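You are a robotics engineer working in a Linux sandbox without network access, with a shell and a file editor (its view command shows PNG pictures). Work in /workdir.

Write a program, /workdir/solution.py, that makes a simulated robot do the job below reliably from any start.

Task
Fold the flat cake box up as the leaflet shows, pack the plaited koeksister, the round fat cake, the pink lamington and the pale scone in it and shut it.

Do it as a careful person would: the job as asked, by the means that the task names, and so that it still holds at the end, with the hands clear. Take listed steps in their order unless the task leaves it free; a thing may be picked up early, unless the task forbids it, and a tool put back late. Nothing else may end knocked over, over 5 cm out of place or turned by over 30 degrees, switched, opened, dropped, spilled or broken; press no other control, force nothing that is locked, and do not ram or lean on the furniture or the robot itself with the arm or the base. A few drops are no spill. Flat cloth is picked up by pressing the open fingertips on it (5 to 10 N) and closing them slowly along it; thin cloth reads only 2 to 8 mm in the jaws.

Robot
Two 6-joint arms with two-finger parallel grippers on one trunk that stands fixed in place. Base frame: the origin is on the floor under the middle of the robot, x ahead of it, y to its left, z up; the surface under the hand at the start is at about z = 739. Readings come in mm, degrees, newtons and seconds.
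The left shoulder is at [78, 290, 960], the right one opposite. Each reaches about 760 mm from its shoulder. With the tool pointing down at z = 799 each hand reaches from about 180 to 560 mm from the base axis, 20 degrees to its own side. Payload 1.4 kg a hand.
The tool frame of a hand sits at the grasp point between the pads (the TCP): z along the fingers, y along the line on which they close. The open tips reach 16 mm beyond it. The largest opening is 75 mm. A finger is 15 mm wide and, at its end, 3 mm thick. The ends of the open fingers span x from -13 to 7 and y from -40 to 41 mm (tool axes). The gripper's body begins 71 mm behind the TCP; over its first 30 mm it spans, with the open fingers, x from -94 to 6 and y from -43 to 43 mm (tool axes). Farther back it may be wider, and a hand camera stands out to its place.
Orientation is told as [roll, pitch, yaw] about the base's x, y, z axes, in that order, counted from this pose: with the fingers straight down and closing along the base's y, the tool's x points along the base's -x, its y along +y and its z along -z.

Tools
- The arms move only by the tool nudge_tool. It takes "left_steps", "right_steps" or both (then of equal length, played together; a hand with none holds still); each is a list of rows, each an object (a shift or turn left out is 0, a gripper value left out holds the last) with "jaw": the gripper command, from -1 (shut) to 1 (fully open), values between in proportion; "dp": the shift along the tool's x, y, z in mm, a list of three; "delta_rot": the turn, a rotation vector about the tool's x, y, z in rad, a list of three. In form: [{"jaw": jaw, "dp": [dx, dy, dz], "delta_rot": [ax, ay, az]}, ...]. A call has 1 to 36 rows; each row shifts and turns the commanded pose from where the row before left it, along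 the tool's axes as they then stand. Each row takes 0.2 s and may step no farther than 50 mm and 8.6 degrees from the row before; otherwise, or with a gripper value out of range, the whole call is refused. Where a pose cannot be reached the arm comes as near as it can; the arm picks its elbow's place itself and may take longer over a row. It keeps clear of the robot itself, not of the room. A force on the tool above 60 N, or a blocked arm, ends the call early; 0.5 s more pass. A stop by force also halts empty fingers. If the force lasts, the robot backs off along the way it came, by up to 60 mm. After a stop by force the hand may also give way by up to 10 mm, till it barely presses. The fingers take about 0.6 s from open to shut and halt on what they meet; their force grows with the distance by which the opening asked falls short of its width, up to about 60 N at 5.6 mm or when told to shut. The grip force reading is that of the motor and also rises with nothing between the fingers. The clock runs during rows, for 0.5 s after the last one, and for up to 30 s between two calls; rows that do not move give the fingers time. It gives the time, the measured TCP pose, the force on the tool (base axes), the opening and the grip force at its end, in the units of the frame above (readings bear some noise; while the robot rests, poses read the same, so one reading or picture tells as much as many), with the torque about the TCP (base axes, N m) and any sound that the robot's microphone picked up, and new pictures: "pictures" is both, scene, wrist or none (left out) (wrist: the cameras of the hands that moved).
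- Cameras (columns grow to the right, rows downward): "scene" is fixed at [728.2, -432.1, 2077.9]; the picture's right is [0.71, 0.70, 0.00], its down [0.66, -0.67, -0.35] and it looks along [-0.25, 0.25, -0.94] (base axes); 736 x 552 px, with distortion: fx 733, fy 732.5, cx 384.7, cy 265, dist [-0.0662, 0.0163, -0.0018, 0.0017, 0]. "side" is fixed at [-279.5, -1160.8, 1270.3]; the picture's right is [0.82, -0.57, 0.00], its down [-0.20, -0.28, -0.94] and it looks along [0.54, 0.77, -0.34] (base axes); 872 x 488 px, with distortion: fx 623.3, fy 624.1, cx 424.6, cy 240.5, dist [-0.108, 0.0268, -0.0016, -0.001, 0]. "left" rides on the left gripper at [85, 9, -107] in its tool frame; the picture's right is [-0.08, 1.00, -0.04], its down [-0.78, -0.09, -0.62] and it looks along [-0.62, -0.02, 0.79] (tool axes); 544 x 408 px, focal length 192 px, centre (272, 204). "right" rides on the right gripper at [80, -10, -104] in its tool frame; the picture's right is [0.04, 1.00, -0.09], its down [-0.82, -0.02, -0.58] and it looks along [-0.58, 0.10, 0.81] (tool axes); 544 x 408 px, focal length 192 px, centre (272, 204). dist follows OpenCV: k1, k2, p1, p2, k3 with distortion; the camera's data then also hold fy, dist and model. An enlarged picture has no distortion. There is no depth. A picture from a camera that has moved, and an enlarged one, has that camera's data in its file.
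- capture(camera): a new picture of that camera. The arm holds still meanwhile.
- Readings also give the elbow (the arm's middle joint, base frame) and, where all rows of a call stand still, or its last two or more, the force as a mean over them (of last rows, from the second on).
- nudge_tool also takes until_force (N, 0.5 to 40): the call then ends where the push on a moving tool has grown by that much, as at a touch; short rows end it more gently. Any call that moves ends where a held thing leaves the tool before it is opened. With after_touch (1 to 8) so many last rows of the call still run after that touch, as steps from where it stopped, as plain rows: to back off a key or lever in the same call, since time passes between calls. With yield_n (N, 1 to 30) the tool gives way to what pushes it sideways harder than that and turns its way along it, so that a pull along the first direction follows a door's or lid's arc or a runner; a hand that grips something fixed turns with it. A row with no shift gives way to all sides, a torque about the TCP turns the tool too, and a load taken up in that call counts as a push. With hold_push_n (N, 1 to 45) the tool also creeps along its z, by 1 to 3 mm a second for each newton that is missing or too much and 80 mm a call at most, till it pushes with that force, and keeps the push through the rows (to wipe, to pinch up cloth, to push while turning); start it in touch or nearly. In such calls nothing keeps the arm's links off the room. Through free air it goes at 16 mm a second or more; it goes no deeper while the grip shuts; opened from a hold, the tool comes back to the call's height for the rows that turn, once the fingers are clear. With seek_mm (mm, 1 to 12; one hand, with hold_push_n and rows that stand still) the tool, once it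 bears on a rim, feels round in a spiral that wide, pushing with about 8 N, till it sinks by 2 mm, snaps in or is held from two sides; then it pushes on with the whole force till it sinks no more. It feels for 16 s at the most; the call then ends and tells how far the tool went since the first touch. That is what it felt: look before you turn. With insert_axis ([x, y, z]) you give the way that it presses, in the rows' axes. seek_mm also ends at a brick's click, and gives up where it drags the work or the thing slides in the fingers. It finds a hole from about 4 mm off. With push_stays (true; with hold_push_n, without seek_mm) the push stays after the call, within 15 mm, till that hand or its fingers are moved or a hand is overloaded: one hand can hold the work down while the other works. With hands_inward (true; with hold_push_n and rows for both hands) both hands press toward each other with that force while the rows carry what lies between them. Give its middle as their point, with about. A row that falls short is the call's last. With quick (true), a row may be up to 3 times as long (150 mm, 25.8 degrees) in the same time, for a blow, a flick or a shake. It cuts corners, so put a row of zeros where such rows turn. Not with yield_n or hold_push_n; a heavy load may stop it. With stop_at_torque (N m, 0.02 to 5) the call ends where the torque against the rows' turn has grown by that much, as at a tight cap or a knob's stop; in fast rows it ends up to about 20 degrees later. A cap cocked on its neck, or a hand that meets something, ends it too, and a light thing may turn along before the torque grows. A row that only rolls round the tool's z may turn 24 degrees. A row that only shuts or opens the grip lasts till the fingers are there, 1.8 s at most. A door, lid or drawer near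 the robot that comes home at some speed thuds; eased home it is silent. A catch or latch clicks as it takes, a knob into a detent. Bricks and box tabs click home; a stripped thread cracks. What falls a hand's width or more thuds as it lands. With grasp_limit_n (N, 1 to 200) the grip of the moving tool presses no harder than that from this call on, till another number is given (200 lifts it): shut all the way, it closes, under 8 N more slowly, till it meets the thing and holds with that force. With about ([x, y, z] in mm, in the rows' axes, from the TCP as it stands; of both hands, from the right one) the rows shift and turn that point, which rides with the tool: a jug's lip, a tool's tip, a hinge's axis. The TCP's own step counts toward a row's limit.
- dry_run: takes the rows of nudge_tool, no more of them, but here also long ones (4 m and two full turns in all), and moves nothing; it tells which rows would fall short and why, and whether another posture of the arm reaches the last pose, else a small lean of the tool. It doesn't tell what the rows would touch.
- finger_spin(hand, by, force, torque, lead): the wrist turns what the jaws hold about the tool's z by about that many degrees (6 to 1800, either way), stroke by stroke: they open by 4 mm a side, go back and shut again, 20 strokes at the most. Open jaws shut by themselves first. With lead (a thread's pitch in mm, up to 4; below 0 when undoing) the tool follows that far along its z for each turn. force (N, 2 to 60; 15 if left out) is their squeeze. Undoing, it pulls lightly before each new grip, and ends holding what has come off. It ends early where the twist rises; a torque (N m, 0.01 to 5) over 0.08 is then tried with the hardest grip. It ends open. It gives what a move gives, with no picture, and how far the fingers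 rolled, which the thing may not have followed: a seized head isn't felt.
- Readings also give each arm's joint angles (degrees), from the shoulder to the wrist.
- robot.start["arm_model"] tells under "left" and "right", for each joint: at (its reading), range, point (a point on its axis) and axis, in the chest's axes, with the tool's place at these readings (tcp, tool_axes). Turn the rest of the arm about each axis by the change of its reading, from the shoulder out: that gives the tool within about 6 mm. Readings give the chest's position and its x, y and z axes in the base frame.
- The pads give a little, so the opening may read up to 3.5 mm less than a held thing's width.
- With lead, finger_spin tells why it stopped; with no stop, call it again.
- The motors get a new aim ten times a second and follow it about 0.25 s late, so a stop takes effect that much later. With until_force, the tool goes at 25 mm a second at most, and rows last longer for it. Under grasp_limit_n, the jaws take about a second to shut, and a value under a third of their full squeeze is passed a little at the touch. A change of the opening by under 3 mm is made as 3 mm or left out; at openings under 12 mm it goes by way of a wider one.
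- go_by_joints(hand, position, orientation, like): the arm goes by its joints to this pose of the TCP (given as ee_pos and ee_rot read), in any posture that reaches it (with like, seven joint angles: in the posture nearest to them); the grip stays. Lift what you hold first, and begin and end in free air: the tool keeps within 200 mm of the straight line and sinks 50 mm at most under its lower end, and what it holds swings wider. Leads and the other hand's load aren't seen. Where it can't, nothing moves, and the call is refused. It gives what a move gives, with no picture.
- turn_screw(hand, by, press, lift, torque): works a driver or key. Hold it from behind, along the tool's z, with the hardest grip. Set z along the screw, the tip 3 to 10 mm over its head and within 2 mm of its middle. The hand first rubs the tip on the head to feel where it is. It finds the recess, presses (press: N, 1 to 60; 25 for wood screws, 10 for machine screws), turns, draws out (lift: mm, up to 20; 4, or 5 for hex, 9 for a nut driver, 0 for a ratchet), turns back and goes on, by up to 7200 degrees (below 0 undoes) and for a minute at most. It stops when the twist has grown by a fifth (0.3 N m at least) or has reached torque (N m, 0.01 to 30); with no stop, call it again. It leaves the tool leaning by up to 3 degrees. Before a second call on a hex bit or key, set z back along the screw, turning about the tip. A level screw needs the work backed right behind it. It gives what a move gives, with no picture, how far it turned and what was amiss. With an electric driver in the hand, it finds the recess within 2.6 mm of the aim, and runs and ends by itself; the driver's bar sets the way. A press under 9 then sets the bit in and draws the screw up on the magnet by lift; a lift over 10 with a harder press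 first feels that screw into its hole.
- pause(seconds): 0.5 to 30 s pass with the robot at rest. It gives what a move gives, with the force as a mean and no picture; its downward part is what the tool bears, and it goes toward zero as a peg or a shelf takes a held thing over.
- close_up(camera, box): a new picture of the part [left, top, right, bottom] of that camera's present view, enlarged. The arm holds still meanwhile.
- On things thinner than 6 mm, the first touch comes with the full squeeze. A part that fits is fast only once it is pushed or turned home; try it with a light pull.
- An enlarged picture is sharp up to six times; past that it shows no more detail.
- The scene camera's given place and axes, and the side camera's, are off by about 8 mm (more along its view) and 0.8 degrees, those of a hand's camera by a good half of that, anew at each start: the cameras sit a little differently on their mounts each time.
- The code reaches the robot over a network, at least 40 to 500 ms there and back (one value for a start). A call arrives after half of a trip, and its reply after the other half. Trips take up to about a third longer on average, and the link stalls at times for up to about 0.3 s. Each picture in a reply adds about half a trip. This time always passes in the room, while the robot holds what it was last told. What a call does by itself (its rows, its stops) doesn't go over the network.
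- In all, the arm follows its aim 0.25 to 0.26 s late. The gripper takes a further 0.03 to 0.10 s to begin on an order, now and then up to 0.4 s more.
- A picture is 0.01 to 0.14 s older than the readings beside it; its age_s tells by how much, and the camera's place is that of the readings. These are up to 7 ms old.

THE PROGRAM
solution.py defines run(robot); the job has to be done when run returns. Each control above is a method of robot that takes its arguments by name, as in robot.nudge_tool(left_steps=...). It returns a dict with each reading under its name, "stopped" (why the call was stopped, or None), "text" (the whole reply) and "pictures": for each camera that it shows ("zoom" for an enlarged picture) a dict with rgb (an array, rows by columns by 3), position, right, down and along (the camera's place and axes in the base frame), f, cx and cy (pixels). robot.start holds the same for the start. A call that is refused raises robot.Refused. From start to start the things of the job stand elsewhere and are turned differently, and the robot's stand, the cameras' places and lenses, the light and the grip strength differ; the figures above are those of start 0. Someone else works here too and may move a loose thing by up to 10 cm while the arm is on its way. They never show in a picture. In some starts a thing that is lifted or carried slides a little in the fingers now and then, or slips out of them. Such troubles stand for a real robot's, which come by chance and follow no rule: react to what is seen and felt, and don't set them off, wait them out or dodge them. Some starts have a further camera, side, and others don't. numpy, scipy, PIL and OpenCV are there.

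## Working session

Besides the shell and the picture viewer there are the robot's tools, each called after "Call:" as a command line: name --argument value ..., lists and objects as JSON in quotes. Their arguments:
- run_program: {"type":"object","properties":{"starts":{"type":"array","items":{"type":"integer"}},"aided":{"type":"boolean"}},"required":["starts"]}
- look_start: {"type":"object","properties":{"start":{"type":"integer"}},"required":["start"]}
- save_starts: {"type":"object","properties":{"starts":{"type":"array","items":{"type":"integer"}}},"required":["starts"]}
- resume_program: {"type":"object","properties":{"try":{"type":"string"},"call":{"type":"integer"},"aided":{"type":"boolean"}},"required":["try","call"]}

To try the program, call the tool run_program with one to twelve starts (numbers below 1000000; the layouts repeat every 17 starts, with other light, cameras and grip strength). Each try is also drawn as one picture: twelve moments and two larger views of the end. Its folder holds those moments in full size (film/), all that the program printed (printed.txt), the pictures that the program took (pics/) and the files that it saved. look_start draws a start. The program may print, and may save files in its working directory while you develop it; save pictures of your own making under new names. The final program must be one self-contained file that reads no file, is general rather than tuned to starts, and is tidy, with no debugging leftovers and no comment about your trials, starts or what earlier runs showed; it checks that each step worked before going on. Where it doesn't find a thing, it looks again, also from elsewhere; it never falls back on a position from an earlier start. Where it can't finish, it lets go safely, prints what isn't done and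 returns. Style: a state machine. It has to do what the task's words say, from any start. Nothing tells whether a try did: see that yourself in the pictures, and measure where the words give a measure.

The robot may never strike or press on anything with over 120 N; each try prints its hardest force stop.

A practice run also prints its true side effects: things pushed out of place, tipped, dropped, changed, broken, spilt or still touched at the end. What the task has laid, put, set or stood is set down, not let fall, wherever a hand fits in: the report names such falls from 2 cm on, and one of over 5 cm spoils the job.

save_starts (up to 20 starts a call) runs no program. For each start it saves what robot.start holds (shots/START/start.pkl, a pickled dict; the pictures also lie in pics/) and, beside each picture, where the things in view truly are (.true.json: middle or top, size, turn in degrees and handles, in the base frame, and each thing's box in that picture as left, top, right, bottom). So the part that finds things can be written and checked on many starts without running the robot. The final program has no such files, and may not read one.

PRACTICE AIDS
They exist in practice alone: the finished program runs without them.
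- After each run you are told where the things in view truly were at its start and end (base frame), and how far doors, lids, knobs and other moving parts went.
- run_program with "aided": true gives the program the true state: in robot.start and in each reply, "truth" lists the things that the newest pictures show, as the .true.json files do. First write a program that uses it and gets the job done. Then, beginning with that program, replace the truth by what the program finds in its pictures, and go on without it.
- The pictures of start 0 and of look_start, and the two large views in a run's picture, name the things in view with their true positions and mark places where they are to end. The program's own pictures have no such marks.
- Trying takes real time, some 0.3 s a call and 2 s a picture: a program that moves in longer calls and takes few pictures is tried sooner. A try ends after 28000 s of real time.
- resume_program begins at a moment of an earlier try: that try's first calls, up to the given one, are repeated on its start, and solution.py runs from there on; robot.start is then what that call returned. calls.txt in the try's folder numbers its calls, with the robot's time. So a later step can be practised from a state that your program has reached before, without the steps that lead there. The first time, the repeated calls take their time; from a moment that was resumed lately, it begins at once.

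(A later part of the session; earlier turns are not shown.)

Call:
run_program --starts '[55555,102,103,104,106,107,108,109,110,112,114,118]' --aided true

```text
start 55555: the program ran to its end; ended at 2175 s after 781 calls; force stops 0; side effects: none; picture: runs/075_start55555/film.png
truly, at the start (base frame, mm): flat cake box middle [425.0, -161.0, 744.0], turned 170.0 degrees; plaited koeksister middle [507.0, 145.0, 756.0], turned 33.0 degrees; flat cake box inside top [425.0, -163.0, 745.0], turned 170.0 degrees; round fat cake middle [321.0, 291.0, 761.0], turned -87.0 degrees; pink lamington middle [374.0, 252.0, 759.0], turned -103.0 degrees; pale scone middle [431.0, 198.0, 760.0], turned -85.0 degrees; enamel cake tray middle [413.0, 222.0, 748.0], turned 43.0 degrees; flat cake box right side middle [315.0, -142.0, 744.0], turned to 0.0 degrees (shut 90.0, open 0.0); flat cake box right front ear middle [333.0, -36.0, 744.0], turned to -0.0 degrees (shut 90.0, open 0.0); flat cake box front wall middle [444.0, -56.0, 744.0], turned to -0.0 degrees (shut 90.0, open 0.0); flat cake box right back ear middle [296.0, -247.0, 744.0], turned to 0.0 degrees (shut 90.0, open 0.0); flat cake box wall top middle [449.0, -27.0, 744.0], turned to -0.0 degrees (shut 90.0, open 0.0); flat cake box inner wall middle [453.0, 1.0, 744.0], turned to -0.0 degrees (shut 90.0, open 0.0); flat cake box back wall middle [407.0, -267.0, 744.0], turned to -0.0 degrees (shut 90.0, open 0.0); flat cake box left side middle [536.0, -181.0, 744.0], turned to 0.0 degrees (shut 90.0, open 0.0); flat cake box left front ear middle [554.0, -75.0, 744.0], turned to -0.0 degrees (shut 90.0, open 0.0)
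truly, at the end (base frame, mm): flat cake box middle [419.0, -106.0, 744.0], turned -178.0 degrees; plaited koeksister middle [389.0, -86.0, 756.0], turned -42.0 degrees; flat cake box inside top [419.0, -108.0, 745.0], turned -178.0 degrees; round fat cake middle [386.0, -145.0, 760.0], turned -136.0 degrees; pink lamington middle [458.0, -77.0, 759.0], turned -88.0 degrees; pale scone middle [457.0, -143.0, 759.0], turned -81.0 degrees; flat cake box right back ear middle [364.0, -186.0, 769.0], turned to 89.5 degrees (shut 90.0, open 0.0); flat cake box right lid wing middle [340.0, -112.0, 776.0], turned to 97.6 degrees (shut 90.0, open 0.0); flat cake box right side middle [333.0, -109.0, 769.0], turned to 90.0 degrees (shut 90.0, open 0.0); flat cake box lid middle [419.0, -113.0, 796.0], turned to 91.7 degrees (shut 90.0, open 0.0); flat cake box back wall middle [422.0, -189.0, 769.0], turned to 87.5 degrees (shut 90.0, open 0.0); flat cake box right front ear middle [359.0, -30.0, 769.0], turned to 89.6 degrees (shut 90.0, open 0.0); flat cake box left back ear middle [480.0, -182.0, 770.0], turned to 89.5 degrees (shut 90.0, open 0.0); flat cake box wall top middle [416.0, -27.0, 795.0], turned to 79.3 degrees (shut 90.0, open 0.0); flat cake box lid flap middle [417.0, -36.0, 776.0], turned to 87.9 degrees (shut 90.0, open 0.0); flat cake box inner wall middle [417.0, -31.0, 771.0], turned to 99.8 degrees (shut 90.0, open 0.0)
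truly, parts that move: flat cake box right side turns from 90 (shut) to 0 (open) degrees: 0 at the start, 0 to 157.7 on the way, 90 at the end; flat cake box right front ear turns from 90 (shut) to 0 (open) degrees: -0 at the start, -68.1 to 157.8 on the way, 89.6 at the end; flat cake box front wall turns from 90 (shut) to 0 (open) degrees: -0 at the start, -1 to 90.9 on the way, 89.5 at the end; flat cake box right back ear turns from 90 (shut) to 0 (open) degrees: 0 at the start, -68 to 157.2 on the way, 89.5 at the end; flat cake box wall top turns from 90 (shut) to 0 (open) degrees: -0 at the start, -2.3 to 86.1 on the way, 79.3 at the end; flat cake box inner wall turns from 90 (shut) to 0 (open) degrees: -0 at the start, -0 to 128.2 on the way, 99.8 at the end; flat cake box back wall turns from 90 (shut) to 0 (open) degrees: -0 at the start, -1.2 to 90.5 on the way, 87.5 at the end; flat cake box left side turns from 90 (shut) to 0 (open) degrees: 0 at the start, 0 to 158.6 on the way, 89.2 at the end
Trouble in standing the sides up: stopped in row 11 (right hand): the arm was blocked; the commanded pose is now the measured one
Trouble in shutting the lid: FORCED
The box is folded, packed and shut.

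start 102: the program ran to its end; ended at 1467 s after 668 calls; force stops 0; side effects: cake fat was dropped, not set down; round fat cake was let fall 5 cm into its place; picture: runs/075_start102/film.png
truly, at the start (base frame, mm): flat cake box middle [359.0, -237.0, 740.0], turned 178.0 degrees; plaited koeksister middle [391.0, 74.0, 753.0], turned -19.0 degrees; flat cake box inside top [359.0, -239.0, 742.0], turned 178.0 degrees; round fat cake middle [437.0, 127.0, 758.0], turned -175.0 degrees; pink lamington middle [520.0, 161.0, 758.0], turned -27.0 degrees; pale scone middle [551.0, 233.0, 756.0], turned 106.0 degrees; flat cake box front wall middle [362.0, -130.0, 740.0], turned to -0.0 degrees (shut 90.0, open 0.0); flat cake box wall top middle [363.0, -101.0, 740.0], turned to -0.0 degrees (shut 90.0, open 0.0); flat cake box right front ear middle [250.0, -126.0, 740.0], turned to -0.0 degrees (shut 90.0, open 0.0); flat cake box inner wall middle [364.0, -72.0, 740.0], turned to -0.0 degrees (shut 90.0, open 0.0); flat cake box right side middle [247.0, -234.0, 740.0], turned to 0.0 degrees (shut 90.0, open 0.0); flat cake box left front ear middle [474.0, -133.0, 740.0], turned to -0.0 degrees (shut 90.0, open 0.0); flat cake box left side middle [471.0, -240.0, 740.0], turned to 0.0 degrees (shut 90.0, open 0.0); flat cake box back wall middle [356.0, -344.0, 740.0], turned to -0.0 degrees (shut 90.0, open 0.0); flat cake box right back ear middle [244.0, -340.0, 740.0], turned to 0.0 degrees (shut 90.0, open 0.0); enamel cake tray middle [485.0, 144.0, 745.0], turned -49.0 degrees
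truly, at the end (base frame, mm): flat cake box middle [431.0, -139.0, 740.0], turned -179.0 degrees; plaited koeksister middle [401.0, -118.0, 752.0], turned -45.0 degrees; flat cake box inside top [431.0, -141.0, 742.0], turned -179.0 degrees; round fat cake middle [392.0, -170.0, 757.0], turned 168.0 degrees; pink lamington middle [466.0, -111.0, 756.0], turned -89.0 degrees; pale scone middle [467.0, -175.0, 755.0], turned 63.0 degrees; flat cake box right lid wing middle [351.0, -328.0, 818.0], turned to 89.1 degrees (shut 90.0, open 0.0); flat cake box lid flap middle [434.0, -404.0, 856.0], turned to 57.0 degrees (shut 90.0, open 0.0); flat cake box lid middle [433.0, -334.0, 799.0], turned to -0.3 degrees (shut 90.0, open 0.0); flat cake box right back ear middle [374.0, -217.0, 766.0], turned to 91.4 degrees (shut 90.0, open 0.0); flat cake box left lid wing middle [513.0, -327.0, 818.0], turned to 96.4 degrees (shut 90.0, open 0.0); flat cake box back wall middle [432.0, -243.0, 752.0], turned to 27.7 degrees (shut 90.0, open 0.0); flat cake box right side middle [345.0, -140.0, 766.0], turned to 90.7 degrees (shut 90.0, open 0.0); flat cake box left back ear middle [489.0, -217.0, 765.0], turned to 89.6 degrees (shut 90.0, open 0.0); flat cake box right front ear middle [373.0, -61.0, 766.0], turned to 89.6 degrees (shut 90.0, open 0.0); enamel cake tray middle [485.0, 144.0, 745.0], turned -49.0 degrees
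truly, parts that move: flat cake box front wall turns from 90 (shut) to 0 (open) degrees: -0 at the start, -1 to 90.6 on the way, 89.5 at the end; flat cake box wall top turns from 90 (shut) to 0 (open) degrees: -0 at the start, -0.5 to 93.9 on the way, 92.4 at the end; flat cake box right front ear turns from 90 (shut) to 0 (open) degrees: -0 at the start, -74.6 to 157.6 on the way, 89.6 at the end; flat cake box inner wall turns from 90 (shut) to 0 (open) degrees: -0 at the start, -0 to 137.5 on the way, 86.8 at the end; flat cake box right side turns from 90 (shut) to 0 (open) degrees: 0 at the start, 0 to 159.8 on the way, 90.7 at the end; flat cake box left front ear turns from 90 (shut) to 0 (open) degrees: -0 at the start, -74.6 to 151.8 on the way, 89.6 at the end; flat cake box left side turns from 90 (shut) to 0 (open) degrees: 0 at the start, 0 to 159.7 on the way, 91.4 at the end; flat cake box back wall turns from 90 (shut) to 0 (open) degrees: -0 at the start, -0.5 to 27.7 on the way, 27.7 at the end
Trouble in folding the lid's wings: the right hand can't get at the near wing
Trouble in packing the cakes: the left arm fell short
Trouble in packing the cakes: the left arm fell short
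Trouble in packing the cakes: the lamington isn't where it was
Trouble in packing the cakes: the koeksister isn't to be seen
Trouble in packing the cakes: the koeksister isn't to be seen
Trouble in packing the cakes: the koeksister isn't to be seen
Trouble in packing the cakes: the koeksister isn't to be seen
Trouble in packing the cakes: the koeksister isn't to be seen
Not done: packing the cakes; putting the tray back; shutting the lid; seating the lid

start 103: the program ran to its end; ended at 1513 s after 666 calls; force stops 0; side effects: none; picture: runs/075_start103/film.png
truly, at the start (base frame, mm): flat cake box middle [426.0, -342.0, 749.0], turned -172.0 degrees; plaited koeksister middle [651.0, 99.0, 761.0], turned -180.0 degrees; flat cake box inside top [427.0, -344.0, 751.0], turned -172.0 degrees; round fat cake middle [747.0, -108.0, 766.0], turned -147.0 degrees; pink lamington middle [719.0, -52.0, 766.0], turned -142.0 degrees; pale scone middle [674.0, 20.0, 766.0], turned 75.0 degrees; flat cake box right front ear middle [301.0, -251.0, 749.0], turned to -0.0 degrees (shut 90.0, open 0.0); flat cake box front wall middle [412.0, -236.0, 749.0], turned to -0.0 degrees (shut 90.0, open 0.0); flat cake box wall top middle [408.0, -207.0, 749.0], turned to -0.0 degrees (shut 90.0, open 0.0); flat cake box inner wall middle [404.0, -179.0, 749.0], turned to -0.0 degrees (shut 90.0, open 0.0); flat cake box right side middle [315.0, -358.0, 749.0], turned to 0.0 degrees (shut 90.0, open 0.0); flat cake box left front ear middle [523.0, -220.0, 749.0], turned to -0.0 degrees (shut 90.0, open 0.0); flat cake box right back ear middle [330.0, -463.0, 749.0], turned to 0.0 degrees (shut 90.0, open 0.0); flat cake box left side middle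 [538.0, -327.0, 749.0], turned to 0.0 degrees (shut 90.0, open 0.0); flat cake box back wall middle [441.0, -448.0, 749.0], turned to -0.0 degrees (shut 90.0, open 0.0); flat cake box left back ear middle [552.0, -433.0, 749.0], turned to 0.0 degrees (shut 90.0, open 0.0)
truly, at the end (base frame, mm): flat cake box middle [375.0, -120.0, 749.0], turned 177.0 degrees; plaited koeksister middle [347.0, -105.0, 760.0], turned 132.0 degrees; flat cake box inside top [375.0, -122.0, 751.0], turned 177.0 degrees; round fat cake middle [334.0, -156.0, 765.0], turned -125.0 degrees; pink lamington middle [414.0, -99.0, 765.0], turned 175.0 degrees; pale scone middle [408.0, -166.0, 765.0], turned 28.0 degrees; flat cake box right back ear middle [313.0, -196.0, 774.0], turned to 89.5 degrees (shut 90.0, open 0.0); flat cake box right lid wing middle [296.0, -120.0, 782.0], turned to 98.9 degrees (shut 90.0, open 0.0); flat cake box right side middle [288.0, -116.0, 775.0], turned to 90.2 degrees (shut 90.0, open 0.0); flat cake box lid middle [374.0, -128.0, 802.0], turned to 91.3 degrees (shut 90.0, open 0.0); flat cake box back wall middle [371.0, -203.0, 775.0], turned to 87.5 degrees (shut 90.0, open 0.0); flat cake box right front ear middle [321.0, -39.0, 775.0], turned to 89.6 degrees (shut 90.0, open 0.0); flat cake box left back ear middle [429.0, -202.0, 775.0], turned to 89.7 degrees (shut 90.0, open 0.0); flat cake box wall top middle [378.0, -42.0, 801.0], turned to 78.8 degrees (shut 90.0, open 0.0); flat cake box lid flap middle [378.0, -50.0, 782.0], turned to 88.2 degrees (shut 90.0, open 0.0); flat cake box inner wall middle [378.0, -46.0, 776.0], turned to 100.2 degrees (shut 90.0, open 0.0)
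truly, parts that move: flat cake box right front ear turns from 90 (shut) to 0 (open) degrees: -0 at the start, -58.7 to 157.4 on the way, 89.6 at the end; flat cake box front wall turns from 90 (shut) to 0 (open) degrees: -0 at the start, -1.3 to 91.3 on the way, 89.6 at the end; flat cake box wall top turns from 90 (shut) to 0 (open) degrees: -0 at the start, -0.5 to 82.1 on the way, 78.8 at the end; flat cake box inner wall turns from 90 (shut) to 0 (open) degrees: -0 at the start, -0 to 134.8 on the way, 100.2 at the end; flat cake box right side turns from 90 (shut) to 0 (open) degrees: 0 at the start, 0 to 157.3 on the way, 90.2 at the end; flat cake box left front ear turns from 90 (shut) to 0 (open) degrees: -0 at the start, -74.8 to 157.7 on the way, 89.6 at the end; flat cake box right back ear turns from 90 (shut) to 0 (open) degrees: 0 at the start, -59 to 158 on the way, 89.5 at the end; flat cake box left side turns from 90 (shut) to 0 (open) degrees: 0 at the start, 0 to 159.9 on the way, 89.4 at the end
Trouble in shutting the lid: FORCED
The box is folded, packed and shut.

start 104: the program ran to its end; ended at 249 s after 117 calls; force stops 0; side effects: none; picture: runs/075_start104/film.png
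truly, at the start (base frame, mm): flat cake box middle [440.0, -336.0, 746.0], turned -160.0 degrees; plaited koeksister middle [653.0, 31.0, 758.0], turned -113.0 degrees; flat cake box inside top [441.0, -338.0, 748.0], turned -160.0 degrees; round fat cake middle [463.0, 109.0, 762.0], turned -59.0 degrees; pink lamington middle [546.0, 112.0, 761.0], turned 124.0 degrees; pale scone middle [577.0, 49.0, 762.0], turned 4.0 degrees; flat cake box inner wall middle [383.0, -182.0, 746.0], turned to -0.0 degrees (shut 90.0, open 0.0); flat cake box right front ear middle [298.0, -274.0, 746.0], turned to -0.0 degrees (shut 90.0, open 0.0); flat cake box wall top middle [393.0, -209.0, 746.0], turned to -0.0 degrees (shut 90.0, open 0.0); flat cake box front wall middle [403.0, -236.0, 746.0], turned to -0.0 degrees (shut 90.0, open 0.0); flat cake box right side middle [335.0, -375.0, 746.0], turned to 0.0 degrees (shut 90.0, open 0.0); flat cake box left front ear middle [508.0, -197.0, 746.0], turned to -0.0 degrees (shut 90.0, open 0.0); flat cake box left side middle [545.0, -298.0, 746.0], turned to 0.0 degrees (shut 90.0, open 0.0); flat cake box right back ear middle [372.0, -475.0, 746.0], turned to 0.0 degrees (shut 90.0, open 0.0); flat cake box back wall middle [477.0, -437.0, 746.0], turned to -0.0 degrees (shut 90.0, open 0.0); flat cake box left back ear middle [582.0, -398.0, 746.0], turned to 0.0 degrees (shut 90.0, open 0.0)
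truly, at the end (base frame, mm): flat cake box middle [578.0, -313.0, 746.0], turned -167.0 degrees; plaited koeksister middle [653.0, 31.0, 758.0], turned -113.0 degrees; flat cake box inside top [578.0, -315.0, 748.0], turned -167.0 degrees; round fat cake middle [463.0, 109.0, 762.0], turned -59.0 degrees; pink lamington middle [546.0, 112.0, 761.0], turned 124.0 degrees; pale scone middle [577.0, 49.0, 762.0], turned 4.0 degrees; flat cake box right side middle [473.0, -337.0, 761.0], turned to 34.8 degrees (shut 90.0, open 0.0); flat cake box right back ear middle [496.0, -441.0, 761.0], turned to 0.0 degrees (shut 90.0, open 0.0); flat cake box right front ear middle [450.0, -232.0, 761.0], turned to 0.0 degrees (shut 90.0, open 0.0); flat cake box right lid wing middle [525.0, -543.0, 746.0], turned to 0.0 degrees (shut 90.0, open 0.0); flat cake box back wall middle [601.0, -418.0, 746.0], turned to -0.0 degrees (shut 90.0, open 0.0); enamel cake tray middle [562.0, 73.0, 751.0], turned 65.0 degrees; flat cake box front wall middle [555.0, -209.0, 746.0], turned to 0.1 degrees (shut 90.0, open 0.0); flat cake box wall top middle [548.0, -180.0, 746.0], turned to -0.0 degrees (shut 90.0, open 0.0); flat cake box lid middle [623.0, -518.0, 746.0], turned to 0.0 degrees (shut 90.0, open 0.0); flat cake box inner wall middle [542.0, -153.0, 746.0], turned to -0.0 degrees (shut 90.0, open 0.0)
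truly, parts that move: flat cake box inner wall turns from 90 (shut) to 0 (open) degrees: -0 at the start, -0 to -0 on the way, -0 at the end; flat cake box right front ear turns from 90 (shut) to 0 (open) degrees: -0 at the start, -0 to -0 on the way, 0 at the end; flat cake box wall top turns from 90 (shut) to 0 (open) degrees: -0 at the start, -0 to -0 on the way, -0 at the end; flat cake box front wall turns from 90 (shut) to 0 (open) degrees: -0 at the start, -0 to 0.1 on the way, 0.1 at the end; flat cake box right side turns from 90 (shut) to 0 (open) degrees: 0 at the start, 0 to 68.3 on the way, 34.8 at the end; flat cake box left front ear turns from 90 (shut) to 0 (open) degrees: -0 at the start, -0 to -0 on the way, 0 at the end; flat cake box left side turns from 90 (shut) to 0 (open) degrees: 0 at the start, 0 to 0 on the way, 0 at the end; flat cake box right back ear turns from 90 (shut) to 0 (open) degrees: 0 at the start, 0 to 0 on the way, 0 at the end
Trouble in standing the sides up: the right arm can't reach [ 462. -333.  775.]
Trouble in standing the sides up: the right hand can't get at the far side
Trouble in standing the sides up: the right hand can't get at the far side
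Trouble in standing the sides up: the right hand can't get at the far side
Trouble in standing the sides up: the right hand can't get at the far side
Trouble in standing the sides up: the right hand can't get at the far side
Not done: standing the sides up; turning the ears in; locking the front wall; folding the lid's wings; folding the flap and raising the back wall; packing the cakes; putting the tray back; shutting the lid; seating the lid

start 106: the program did not end by itself; ended at 206 s after 96 calls; force stops 0; side effects: none; picture: runs/075_start106/film.png
truly, at the start (base frame, mm): flat cake box middle [428.0, -132.0, 735.0], turned -179.0 degrees; plaited koeksister middle [394.0, 351.0, 748.0], turned -134.0 degrees; flat cake box inside top [428.0, -134.0, 737.0], turned -179.0 degrees; round fat cake middle [445.0, 316.0, 752.0], turned 173.0 degrees; pink lamington middle [529.0, 281.0, 751.0], turned 37.0 degrees; pale scone middle [607.0, 281.0, 752.0], turned 91.0 degrees; flat cake box right front ear middle [314.0, -28.0, 735.0], turned to -0.0 degrees (shut 90.0, open 0.0); flat cake box right side middle [316.0, -135.0, 735.0], turned to 0.0 degrees (shut 90.0, open 0.0); flat cake box front wall middle [425.0, -25.0, 735.0], turned to -0.0 degrees (shut 90.0, open 0.0); flat cake box wall top middle [425.0, 4.0, 735.0], turned to -0.0 degrees (shut 90.0, open 0.0); flat cake box inner wall middle [424.0, 32.0, 735.0], turned to -0.0 degrees (shut 90.0, open 0.0); enamel cake tray middle [509.0, 306.0, 740.0], turned -106.0 degrees; flat cake box right back ear middle [319.0, -242.0, 735.0], turned to 0.0 degrees (shut 90.0, open 0.0); flat cake box left front ear middle [537.0, -22.0, 735.0], turned to -0.0 degrees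 (shut 90.0, open 0.0); flat cake box back wall middle [431.0, -239.0, 735.0], turned to -0.0 degrees (shut 90.0, open 0.0); flat cake box left side middle [540.0, -129.0, 735.0], turned to 0.0 degrees (shut 90.0, open 0.0)
truly, at the end (base frame, mm): flat cake box middle [403.0, -236.0, 735.0], turned -179.0 degrees; plaited koeksister middle [394.0, 351.0, 748.0], turned -134.0 degrees; flat cake box inside top [403.0, -238.0, 737.0], turned -179.0 degrees; round fat cake middle [445.0, 316.0, 752.0], turned 173.0 degrees; pink lamington middle [529.0, 281.0, 751.0], turned 37.0 degrees; pale scone middle [607.0, 281.0, 752.0], turned 91.0 degrees; flat cake box right back ear middle [311.0, -345.0, 760.0], turned to -1.3 degrees (shut 90.0, open 0.0); flat cake box right lid wing middle [305.0, -450.0, 735.0], turned to 0.0 degrees (shut 90.0, open 0.0); flat cake box right side middle [310.0, -238.0, 760.0], turned to 75.3 degrees (shut 90.0, open 0.0); flat cake box back wall middle [405.0, -343.0, 735.0], turned to -0.0 degrees (shut 90.0, open 0.0); flat cake box lid middle [407.0, -445.0, 735.0], turned to 0.0 degrees (shut 90.0, open 0.0); flat cake box right front ear middle [307.0, -130.0, 760.0], turned to -1.3 degrees (shut 90.0, open 0.0); flat cake box lid flap middle [409.0, -543.0, 735.0], turned to 0.0 degrees (shut 90.0, open 0.0); flat cake box inner wall middle [399.0, -71.0, 735.0], turned to -0.0 degrees (shut 90.0, open 0.0); flat cake box wall top middle [400.0, -100.0, 735.0], turned to -0.0 degrees (shut 90.0, open 0.0); enamel cake tray middle [509.0, 306.0, 740.0], turned -106.0 degrees
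truly, parts that move: flat cake box right front ear turns from 90 (shut) to 0 (open) degrees: -0 at the start, -1.3 to -0 on the way, -1.3 at the end; flat cake box right side turns from 90 (shut) to 0 (open) degrees: 0 at the start, 0 to 135.1 on the way, 75.3 at the end; flat cake box front wall turns from 90 (shut) to 0 (open) degrees: -0 at the start, -0 to -0 on the way, 0 at the end; flat cake box wall top turns from 90 (shut) to 0 (open) degrees: -0 at the start, -0 to -0 on the way, -0 at the end; flat cake box inner wall turns from 90 (shut) to 0 (open) degrees: -0 at the start, -0 to -0 on the way, -0 at the end; flat cake box right back ear turns from 90 (shut) to 0 (open) degrees: 0 at the start, -1.3 to 0 on the way, -1.3 at the end; flat cake box left front ear turns from 90 (shut) to 0 (open) degrees: -0 at the start, -0 to -0 on the way, 0 at the end; flat cake box back wall turns from 90 (shut) to 0 (open) degrees: -0 at the start, -0.2 to 0.3 on the way, -0 at the end

start 107: the program ran to its end; ended at 1476 s after 620 calls; force stops 0; side effects: none; picture: runs/075_start107/film.png
truly, at the start (base frame, mm): flat cake box middle [360.0, -262.0, 742.0], turned 174.0 degrees; plaited koeksister middle [382.0, 193.0, 755.0], turned -163.0 degrees; flat cake box inside top [360.0, -264.0, 744.0], turned 174.0 degrees; round fat cake middle [399.0, 135.0, 759.0], turned 60.0 degrees; pink lamington middle [387.0, 46.0, 758.0], turned 20.0 degrees; pale scone middle [406.0, -16.0, 758.0], turned 128.0 degrees; enamel cake tray middle [408.0, 85.0, 747.0], turned -174.0 degrees; flat cake box right front ear middle [261.0, -142.0, 742.0], turned to -0.0 degrees (shut 90.0, open 0.0); flat cake box right side middle [249.0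, -249.0, 742.0], turned to 0.0 degrees (shut 90.0, open 0.0); flat cake box front wall middle [372.0, -155.0, 742.0], turned to -0.0 degrees (shut 90.0, open 0.0); flat cake box wall top middle [376.0, -127.0, 742.0], turned to -0.0 degrees (shut 90.0, open 0.0); flat cake box inner wall middle [379.0, -98.0, 742.0], turned to -0.0 degrees (shut 90.0, open 0.0); flat cake box right back ear middle [237.0, -355.0, 742.0], turned to 0.0 degrees (shut 90.0, open 0.0); flat cake box back wall middle [348.0, -368.0, 742.0], turned to -0.0 degrees (shut 90.0, open 0.0); flat cake box left front ear middle [484.0, -168.0, 742.0], turned to -0.0 degrees (shut 90.0, open 0.0); flat cake box left side middle [472.0, -274.0, 742.0], turned to 0.0 degrees (shut 90.0, open 0.0)
truly, at the end (base frame, mm): flat cake box middle [392.0, -190.0, 742.0], turned 177.0 degrees; plaited koeksister middle [365.0, -174.0, 754.0], turned 133.0 degrees; flat cake box inside top [392.0, -192.0, 744.0], turned 177.0 degrees; round fat cake middle [353.0, -227.0, 758.0], turned 64.0 degrees; pink lamington middle [428.0, -168.0, 757.0], turned -5.0 degrees; pale scone middle [425.0, -230.0, 757.0], turned 100.0 degrees; flat cake box right lid wing middle [312.0, -190.0, 771.0], turned to 97.7 degrees (shut 90.0, open 0.0); flat cake box right side middle [305.0, -186.0, 768.0], turned to 89.5 degrees (shut 90.0, open 0.0); flat cake box right back ear middle [330.0, -266.0, 768.0], turned to 89.5 degrees (shut 90.0, open 0.0); flat cake box lid middle [391.0, -196.0, 790.0], turned to 93.6 degrees (shut 90.0, open 0.0); flat cake box right front ear middle [338.0, -109.0, 768.0], turned to 89.6 degrees (shut 90.0, open 0.0); flat cake box wall top middle [395.0, -112.0, 794.0], turned to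 78.7 degrees (shut 90.0, open 0.0); flat cake box back wall middle [388.0, -272.0, 768.0], turned to 88.9 degrees (shut 90.0, open 0.0); flat cake box inner wall middle [395.0, -116.0, 770.0], turned to 100.4 degrees (shut 90.0, open 0.0); flat cake box lid flap middle [395.0, -120.0, 766.0], turned to 86.5 degrees (shut 90.0, open 0.0); flat cake box front wall middle [395.0, -108.0, 768.0], turned to 89.6 degrees (shut 90.0, open 0.0)
truly, parts that move: flat cake box right front ear turns from 90 (shut) to 0 (open) degrees: -0 at the start, -72 to 157.8 on the way, 89.6 at the end; flat cake box right side turns from 90 (shut) to 0 (open) degrees: 0 at the start, 0 to 158.9 on the way, 89.5 at the end; flat cake box front wall turns from 90 (shut) to 0 (open) degrees: -0 at the start, -3.2 to 90.6 on the way, 89.6 at the end; flat cake box wall top turns from 90 (shut) to 0 (open) degrees: -0 at the start, -0.8 to 80.3 on the way, 78.7 at the end; flat cake box inner wall turns from 90 (shut) to 0 (open) degrees: -0 at the start, -0 to 134.7 on the way, 100.4 at the end; flat cake box right back ear turns from 90 (shut) to 0 (open) degrees: 0 at the start, -72 to 157.1 on the way, 89.5 at the end; flat cake box back wall turns from 90 (shut) to 0 (open) degrees: -0 at the start, -0.7 to 90.5 on the way, 88.9 at the end; flat cake box left front ear turns from 90 (shut) to 0 (open) degrees: -0 at the start, -71.5 to 151.3 on the way, 89.6 at the end
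The box is folded, packed and shut.

start 108: the program ran to its end; ended at 1438 s after 587 calls; force stops 0; side effects: cake lamington was dropped, not set down; pink lamington was let fall 5 cm into its place; picture: runs/075_start108/film.png
truly, at the start (base frame, mm): flat cake box middle [411.0, -185.0, 751.0], turned 176.0 degrees; plaited koeksister middle [770.0, 264.0, 763.0], turned -70.0 degrees; flat cake box inside top [411.0, -186.0, 752.0], turned 176.0 degrees; round fat cake middle [636.0, 118.0, 767.0], turned -33.0 degrees; pink lamington middle [656.0, 190.0, 766.0], turned -139.0 degrees; pale scone middle [704.0, 241.0, 766.0], turned 69.0 degrees; flat cake box right front ear middle [307.0, -69.0, 751.0], turned to -0.0 degrees (shut 90.0, open 0.0); flat cake box right side middle [299.0, -176.0, 751.0], turned to -0.0 degrees (shut 90.0, open 0.0); flat cake box front wall middle [419.0, -78.0, 751.0], turned to -0.0 degrees (shut 90.0, open 0.0); flat cake box wall top middle [421.0, -49.0, 751.0], turned to -0.0 degrees (shut 90.0, open 0.0); flat cake box inner wall middle [423.0, -21.0, 751.0], turned to -0.0 degrees (shut 90.0, open 0.0); flat cake box right back ear middle [291.0, -283.0, 751.0], turned to 0.0 degrees (shut 90.0, open 0.0); flat cake box back wall middle [403.0, -292.0, 751.0], turned to -0.0 degrees (shut 90.0, open 0.0); flat cake box left front ear middle [531.0, -86.0, 751.0], turned to -0.0 degrees (shut 90.0, open 0.0); flat cake box left side middle [523.0, -193.0, 751.0], turned to 0.0 degrees (shut 90.0, open 0.0); flat cake box right lid wing middle [294.0, -389.0, 751.0], turned to 0.0 degrees (shut 90.0, open 0.0)
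truly, at the end (base frame, mm): flat cake box middle [434.0, -130.0, 751.0], turned 179.0 degrees; plaited koeksister middle [770.0, 264.0, 763.0], turned -70.0 degrees; flat cake box inside top [434.0, -132.0, 752.0], turned 179.0 degrees; round fat cake middle [470.0, -167.0, 766.0], turned -63.0 degrees; pink lamington middle [478.0, -83.0, 777.0], turned -84.0 degrees; pale scone middle [704.0, 241.0, 766.0], turned 69.0 degrees; flat cake box right lid wing middle [350.0, -315.0, 831.0], turned to 98.4 degrees (shut 90.0, open 0.0); flat cake box lid flap middle [427.0, -392.0, 870.0], turned to 56.7 degrees (shut 90.0, open 0.0); flat cake box lid middle [429.0, -323.0, 813.0], turned to -0.3 degrees (shut 90.0, open 0.0); flat cake box right back ear middle [373.0, -206.0, 777.0], turned to 91.3 degrees (shut 90.0, open 0.0); flat cake box right side middle [347.0, -128.0, 777.0], turned to 89.0 degrees (shut 90.0, open 0.0); flat cake box back wall middle [431.0, -234.0, 763.0], turned to 29.0 degrees (shut 90.0, open 0.0); flat cake box left lid wing middle [511.0, -319.0, 831.0], turned to 88.9 degrees (shut 90.0, open 0.0); flat cake box left back ear middle [490.0, -211.0, 777.0], turned to 88.0 degrees (shut 90.0, open 0.0); flat cake box right front ear middle [378.0, -50.0, 777.0], turned to 89.6 degrees (shut 90.0, open 0.0); flat cake box wall top middle [436.0, -52.0, 803.0], turned to 80.1 degrees (shut 90.0, open 0.0)
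truly, parts that move: flat cake box right front ear turns from 90 (shut) to 0 (open) degrees: -0 at the start, -77.6 to 157.5 on the way, 89.6 at the end; flat cake box right side turns from 90 (shut) to 0 (open) degrees: -0 at the start, -0 to 160.6 on the way, 89 at the end; flat cake box front wall turns from 90 (shut) to 0 (open) degrees: -0 at the start, -2.8 to 91.4 on the way, 89.5 at the end; flat cake box wall top turns from 90 (shut) to 0 (open) degrees: -0 at the start, -0.4 to 84.9 on the way, 80.1 at the end; flat cake box inner wall turns from 90 (shut) to 0 (open) degrees: -0 at the start, -0 to 128.8 on the way, 99 at the end; flat cake box right back ear turns from 90 (shut) to 0 (open) degrees: 0 at the start, -77.6 to 158 on the way, 91.3 at the end; flat cake box back wall turns from 90 (shut) to 0 (open) degrees: -0 at the start, -1.5 to 29 on the way, 29 at the end; flat cake box left front ear turns from 90 (shut) to 0 (open) degrees: -0 at the start, -72.3 to 151.4 on the way, 89.6 at the end
Trouble in packing the cakes: the lamington isn't in the fingers
Trouble in packing the cakes: the lamington isn't where it was
Trouble in packing the cakes: the lamington isn't where it was
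Trouble in packing the cakes: the lamington isn't where it was
Trouble in packing the cakes: the lamington isn't where it was
Not done: packing the cakes; putting the tray back; shutting the lid; seating the lid

start 109: the program ran to its end; ended at 1579 s after 707 calls; force stops 0; side effects: none; picture: runs/075_start109/film.png
truly, at the start (base frame, mm): flat cake box middle [411.0, -175.0, 743.0], turned -171.0 degrees; plaited koeksister middle [565.0, 146.0, 755.0], turned 133.0 degrees; flat cake box inside top [411.0, -177.0, 744.0], turned -171.0 degrees; round fat cake middle [622.0, 191.0, 759.0], turned 60.0 degrees; pink lamington middle [650.0, 273.0, 759.0], turned 62.0 degrees; pale scone middle [704.0, 330.0, 759.0], turned 31.0 degrees; flat cake box right front ear middle [283.0, -87.0, 743.0], turned to -0.0 degrees (shut 90.0, open 0.0); flat cake box right side middle [300.0, -193.0, 743.0], turned to 0.0 degrees (shut 90.0, open 0.0); flat cake box front wall middle [394.0, -70.0, 743.0], turned to -0.0 degrees (shut 90.0, open 0.0); flat cake box wall top middle [389.0, -41.0, 743.0], turned to -0.0 degrees (shut 90.0, open 0.0); flat cake box inner wall middle [385.0, -13.0, 743.0], turned to 0.0 degrees (shut 90.0, open 0.0); flat cake box right back ear middle [318.0, -299.0, 743.0], turned to 0.0 degrees (shut 90.0, open 0.0); flat cake box left front ear middle [504.0, -51.0, 743.0], turned to -0.0 degrees (shut 90.0, open 0.0); flat cake box back wall middle [428.0, -281.0, 743.0], turned to -0.0 degrees (shut 90.0, open 0.0); flat cake box left side middle [522.0, -157.0, 743.0], turned to 0.0 degrees (shut 90.0, open 0.0); flat cake box right lid wing middle [345.0, -402.0, 743.0], turned to 0.0 degrees (shut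 90.0, open 0.0)
truly, at the end (base frame, mm): flat cake box middle [366.0, 18.0, 743.0], turned 178.0 degrees; plaited koeksister middle [338.0, 37.0, 754.0], turned 133.0 degrees; flat cake box inside top [366.0, 16.0, 744.0], turned 178.0 degrees; round fat cake middle [330.0, -22.0, 758.0], turned 13.0 degrees; pink lamington middle [405.0, 36.0, 758.0], turned -2.0 degrees; pale scone middle [401.0, -22.0, 758.0], turned -44.0 degrees; flat cake box right front ear middle [312.0, 98.0, 768.0], turned to 89.6 degrees (shut 90.0, open 0.0); flat cake box wall top middle [369.0, 96.0, 794.0], turned to 83.4 degrees (shut 90.0, open 0.0); flat cake box right side middle [280.0, 21.0, 769.0], turned to 90.4 degrees (shut 90.0, open 0.0); flat cake box right lid wing middle [287.0, 16.0, 772.0], turned to 98.8 degrees (shut 90.0, open 0.0); flat cake box front wall middle [369.0, 100.0, 769.0], turned to 89.5 degrees (shut 90.0, open 0.0); flat cake box inner wall middle [369.0, 92.0, 770.0], turned to 95.7 degrees (shut 90.0, open 0.0); flat cake box lid flap middle [368.0, 88.0, 767.0], turned to 85.4 degrees (shut 90.0, open 0.0); flat cake box right back ear middle [306.0, -59.0, 768.0], turned to 89.5 degrees (shut 90.0, open 0.0); flat cake box lid middle [366.0, 11.0, 791.0], turned to 94.4 degrees (shut 90.0, open 0.0); flat cake box back wall middle [364.0, -65.0, 769.0], turned to 87.7 degrees (shut 90.0, open 0.0)
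truly, parts that move: flat cake box right front ear turns from 90 (shut) to 0 (open) degrees: -0 at the start, -78.8 to 156.3 on the way, 89.6 at the end; flat cake box right side turns from 90 (shut) to 0 (open) degrees: 0 at the start, 0 to 162.3 on the way, 90.4 at the end; flat cake box front wall turns from 90 (shut) to 0 (open) degrees: -0 at the start, -3.7 to 90.6 on the way, 89.5 at the end; flat cake box wall top turns from 90 (shut) to 0 (open) degrees: -0 at the start, -0.4 to 84.8 on the way, 83.4 at the end; flat cake box inner wall turns from 90 (shut) to 0 (open) degrees: 0 at the start, 0 to 136.5 on the way, 95.7 at the end; flat cake box right back ear turns from 90 (shut) to 0 (open) degrees: 0 at the start, -78.9 to 157.5 on the way, 89.5 at the end; flat cake box left front ear turns from 90 (shut) to 0 (open) degrees: -0 at the start, -78.8 to 149.2 on the way, 89.6 at the end; flat cake box back wall turns from 90 (shut) to 0 (open) degrees: -0 at the start, -0.6 to 90.5 on the way, 87.7 at the end
Trouble in shutting the lid: FORCED
Trouble in shutting the lid: the right hand can't get at the front
Trouble in shutting the lid: the right hand can't get at the front
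The box is folded, packed and shut.

start 110: the program did not end by itself; ended at 177 s after 88 calls; force stops 0; side effects: none; picture: runs/075_start110/film.png
truly, at the start (base frame, mm): flat cake box middle [509.0, -290.0, 742.0], turned 154.0 degrees; plaited koeksister middle [695.0, 43.0, 755.0], turned 102.0 degrees; flat cake box inside top [509.0, -291.0, 743.0], turned 154.0 degrees; round fat cake middle [651.0, 116.0, 758.0], turned -47.0 degrees; pink lamington middle [573.0, 137.0, 758.0], turned 78.0 degrees; pale scone middle [527.0, 196.0, 757.0], turned 67.0 degrees; flat cake box right side middle [409.0, -241.0, 742.0], turned to 0.0 degrees (shut 90.0, open 0.0); flat cake box right front ear middle [456.0, -144.0, 742.0], turned to -0.0 degrees (shut 90.0, open 0.0); flat cake box right back ear middle [362.0, -337.0, 742.0], turned to 0.0 degrees (shut 90.0, open 0.0); flat cake box front wall middle [556.0, -193.0, 742.0], turned to -0.0 degrees (shut 90.0, open 0.0); flat cake box right lid wing middle [325.0, -436.0, 742.0], turned to 0.0 degrees (shut 90.0, open 0.0); flat cake box wall top middle [569.0, -167.0, 742.0], turned to -0.0 degrees (shut 90.0, open 0.0); flat cake box back wall middle [462.0, -386.0, 742.0], turned to -0.0 degrees (shut 90.0, open 0.0); flat cake box inner wall middle [582.0, -142.0, 742.0], turned to -0.0 degrees (shut 90.0, open 0.0); flat cake box lid middle [418.0, -478.0, 742.0], turned to 0.0 degrees (shut 90.0, open 0.0); flat cake box left side middle [610.0, -339.0, 742.0], turned to 0.0 degrees (shut 90.0, open 0.0)
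truly, at the end (base frame, mm): flat cake box middle [517.0, -289.0, 742.0], turned 153.0 degrees; plaited koeksister middle [695.0, 43.0, 755.0], turned 102.0 degrees; flat cake box inside top [516.0, -291.0, 743.0], turned 153.0 degrees; round fat cake middle [651.0, 116.0, 758.0], turned -47.0 degrees; pink lamington middle [573.0, 137.0, 758.0], turned 78.0 degrees; pale scone middle [527.0, 196.0, 757.0], turned 67.0 degrees; flat cake box right side middle [434.0, -246.0, 766.0], turned to 73.5 degrees (shut 90.0, open 0.0); flat cake box right back ear middle [384.0, -341.0, 766.0], turned to -1.3 degrees (shut 90.0, open 0.0); flat cake box right front ear middle [483.0, -151.0, 766.0], turned to -1.3 degrees (shut 90.0, open 0.0); flat cake box right lid wing middle [329.0, -431.0, 742.0], turned to 0.0 degrees (shut 90.0, open 0.0); flat cake box back wall middle [468.0, -385.0, 742.0], turned to 0.0 degrees (shut 90.0, open 0.0); flat cake box front wall middle [566.0, -194.0, 742.0], turned to 0.0 degrees (shut 90.0, open 0.0); flat cake box wall top middle [580.0, -168.0, 742.0], turned to -0.0 degrees (shut 90.0, open 0.0); flat cake box lid middle [421.0, -475.0, 742.0], turned to -0.0 degrees (shut 90.0, open 0.0); flat cake box inner wall middle [593.0, -143.0, 742.0], turned to -0.0 degrees (shut 90.0, open 0.0); flat cake box left side middle [617.0, -341.0, 742.0], turned to 0.0 degrees (shut 90.0, open 0.0)
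truly, parts that move: flat cake box right side turns from 90 (shut) to 0 (open) degrees: 0 at the start, 0 to 136.2 on the way, 73.5 at the end; flat cake box right front ear turns from 90 (shut) to 0 (open) degrees: -0 at the start, -1.8 to -0 on the way, -1.3 at the end; flat cake box right back ear turns from 90 (shut) to 0 (open) degrees: 0 at the start, -1.8 to 0 on the way, -1.3 at the end; flat cake box front wall turns from 90 (shut) to 0 (open) degrees: -0 at the start, -0 to 0.1 on the way, 0 at the end; flat cake box right lid wing turns from 90 (shut) to 0 (open) degrees: 0 at the start, 0 to 0 on the way, 0 at the end; flat cake box wall top turns from 90 (shut) to 0 (open) degrees: -0 at the start, -0 to -0 on the way, -0 at the end; flat cake box back wall turns from 90 (shut) to 0 (open) degrees: -0 at the start, -0 to 0.1 on the way, 0 at the end; flat cake box inner wall turns from 90 (shut) to 0 (open) degrees: -0 at the start, -0 to -0 on the way, -0 at the end

start 112: the program did not end by itself; ended at 185 s after 102 calls; force stops 0; side effects: cake box is still touched; cake box right side is still touched; picture: runs/075_start112/film.png
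truly, at the start (base frame, mm): flat cake box middle [457.0, -255.0, 748.0], turned 174.0 degrees; plaited koeksister middle [677.0, 206.0, 761.0], turned 43.0 degrees; flat cake box inside top [457.0, -256.0, 750.0], turned 174.0 degrees; round fat cake middle [601.0, 217.0, 765.0], turned -177.0 degrees; pink lamington middle [523.0, 229.0, 765.0], turned -86.0 degrees; pale scone middle [431.0, 240.0, 764.0], turned -129.0 degrees; flat cake box right front ear middle [356.0, -137.0, 748.0], turned to -0.0 degrees (shut 90.0, open 0.0); flat cake box right side middle [345.0, -244.0, 748.0], turned to 0.0 degrees (shut 90.0, open 0.0); flat cake box front wall middle [468.0, -148.0, 748.0], turned to -0.0 degrees (shut 90.0, open 0.0); flat cake box wall top middle [471.0, -119.0, 748.0], turned to -0.0 degrees (shut 90.0, open 0.0); flat cake box inner wall middle [473.0, -91.0, 748.0], turned to -0.0 degrees (shut 90.0, open 0.0); flat cake box right back ear middle [335.0, -350.0, 748.0], turned to 0.0 degrees (shut 90.0, open 0.0); enamel cake tray middle [556.0, 208.0, 753.0], turned 79.0 degrees; flat cake box back wall middle [446.0, -361.0, 748.0], turned to -0.0 degrees (shut 90.0, open 0.0); flat cake box left front ear middle [579.0, -159.0, 748.0], turned to -0.0 degrees (shut 90.0, open 0.0); flat cake box left side middle [569.0, -266.0, 748.0], turned to 0.0 degrees (shut 90.0, open 0.0)
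truly, at the end (base frame, mm): flat cake box middle [426.0, -238.0, 748.0], turned 180.0 degrees; plaited koeksister middle [677.0, 206.0, 761.0], turned 43.0 degrees; flat cake box inside top [426.0, -239.0, 750.0], turned 180.0 degrees; round fat cake middle [601.0, 217.0, 765.0], turned -177.0 degrees; pink lamington middle [523.0, 229.0, 765.0], turned -86.0 degrees; pale scone middle [431.0, 240.0, 764.0], turned -129.0 degrees; flat cake box right side middle [344.0, -237.0, 774.0], turned to 98.0 degrees (shut 90.0, open 0.0); flat cake box right back ear middle [343.0, -344.0, 774.0], turned to -1.3 degrees (shut 90.0, open 0.0); flat cake box right front ear middle [343.0, -130.0, 774.0], turned to -1.2 degrees (shut 90.0, open 0.0); flat cake box back wall middle [426.0, -345.0, 748.0], turned to 0.0 degrees (shut 90.0, open 0.0); flat cake box front wall middle [427.0, -130.0, 748.0], turned to 0.1 degrees (shut 90.0, open 0.0); flat cake box wall top middle [427.0, -101.0, 748.0], turned to -0.0 degrees (shut 90.0, open 0.0); flat cake box left side middle [539.0, -238.0, 748.0], turned to 0.0 degrees (shut 90.0, open 0.0); flat cake box inner wall middle [427.0, -73.0, 749.0], turned to -0.0 degrees (shut 90.0, open 0.0); flat cake box left back ear middle [538.0, -345.0, 748.0], turned to 0.0 degrees (shut 90.0, open 0.0); flat cake box left front ear middle [539.0, -130.0, 749.0], turned to 0.2 degrees (shut 90.0, open 0.0)
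truly, parts that move: flat cake box right front ear turns from 90 (shut) to 0 (open) degrees: -0 at the start, -1.3 to -0 on the way, -1.2 at the end; flat cake box right side turns from 90 (shut) to 0 (open) degrees: 0 at the start, 0 to 133.7 on the way, 98 at the end; flat cake box front wall turns from 90 (shut) to 0 (open) degrees: -0 at the start, -0 to 0.1 on the way, 0.1 at the end; flat cake box wall top turns from 90 (shut) to 0 (open) degrees: -0 at the start, -0 to -0 on the way, -0 at the end; flat cake box inner wall turns from 90 (shut) to 0 (open) degrees: -0 at the start, -0 to -0 on the way, -0 at the end; flat cake box right back ear turns from 90 (shut) to 0 (open) degrees: 0 at the start, -1.3 to 0 on the way, -1.3 at the end; flat cake box back wall turns from 90 (shut) to 0 (open) degrees: -0 at the start, -0.1 to 0.1 on the way, 0 at the end; flat cake box left front ear turns from 90 (shut) to 0 (open) degrees: -0 at the start, -0 to 0.2 on the way, 0.2 at the end

start 114: the program ran to its end; ended at 1782 s after 671 calls; force stops 0; side effects: none; picture: runs/075_start114/film.png
truly, at the start (base frame, mm): flat cake box middle [463.0, -175.0, 735.0], turned -163.0 degrees; plaited koeksister middle [635.0, 110.0, 747.0], turned 127.0 degrees; flat cake box inside top [464.0, -177.0, 736.0], turned -163.0 degrees; round fat cake middle [691.0, 167.0, 752.0], turned -79.0 degrees; pink lamington middle [712.0, 267.0, 751.0], turned 123.0 degrees; pale scone middle [787.0, 286.0, 750.0], turned 163.0 degrees; flat cake box right front ear middle [325.0, -104.0, 735.0], turned to -0.0 degrees (shut 90.0, open 0.0); flat cake box wall top middle [425.0, -44.0, 735.0], turned to -0.0 degrees (shut 90.0, open 0.0);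 flat cake box front wall middle [433.0, -72.0, 735.0], turned to -0.0 degrees (shut 90.0, open 0.0); flat cake box inner wall middle [416.0, -17.0, 735.0], turned to -0.0 degrees (shut 90.0, open 0.0); flat cake box right side middle [356.0, -207.0, 735.0], turned to 0.0 degrees (shut 90.0, open 0.0); flat cake box left front ear middle [540.0, -40.0, 735.0], turned to -0.0 degrees (shut 90.0, open 0.0); flat cake box right back ear middle [386.0, -309.0, 735.0], turned to 0.0 degrees (shut 90.0, open 0.0); flat cake box left side middle [571.0, -143.0, 735.0], turned to 0.0 degrees (shut 90.0, open 0.0); flat cake box back wall middle [494.0, -278.0, 735.0], turned to -0.0 degrees (shut 90.0, open 0.0); flat cake box left back ear middle [601.0, -245.0, 735.0], turned to 0.0 degrees (shut 90.0, open 0.0)
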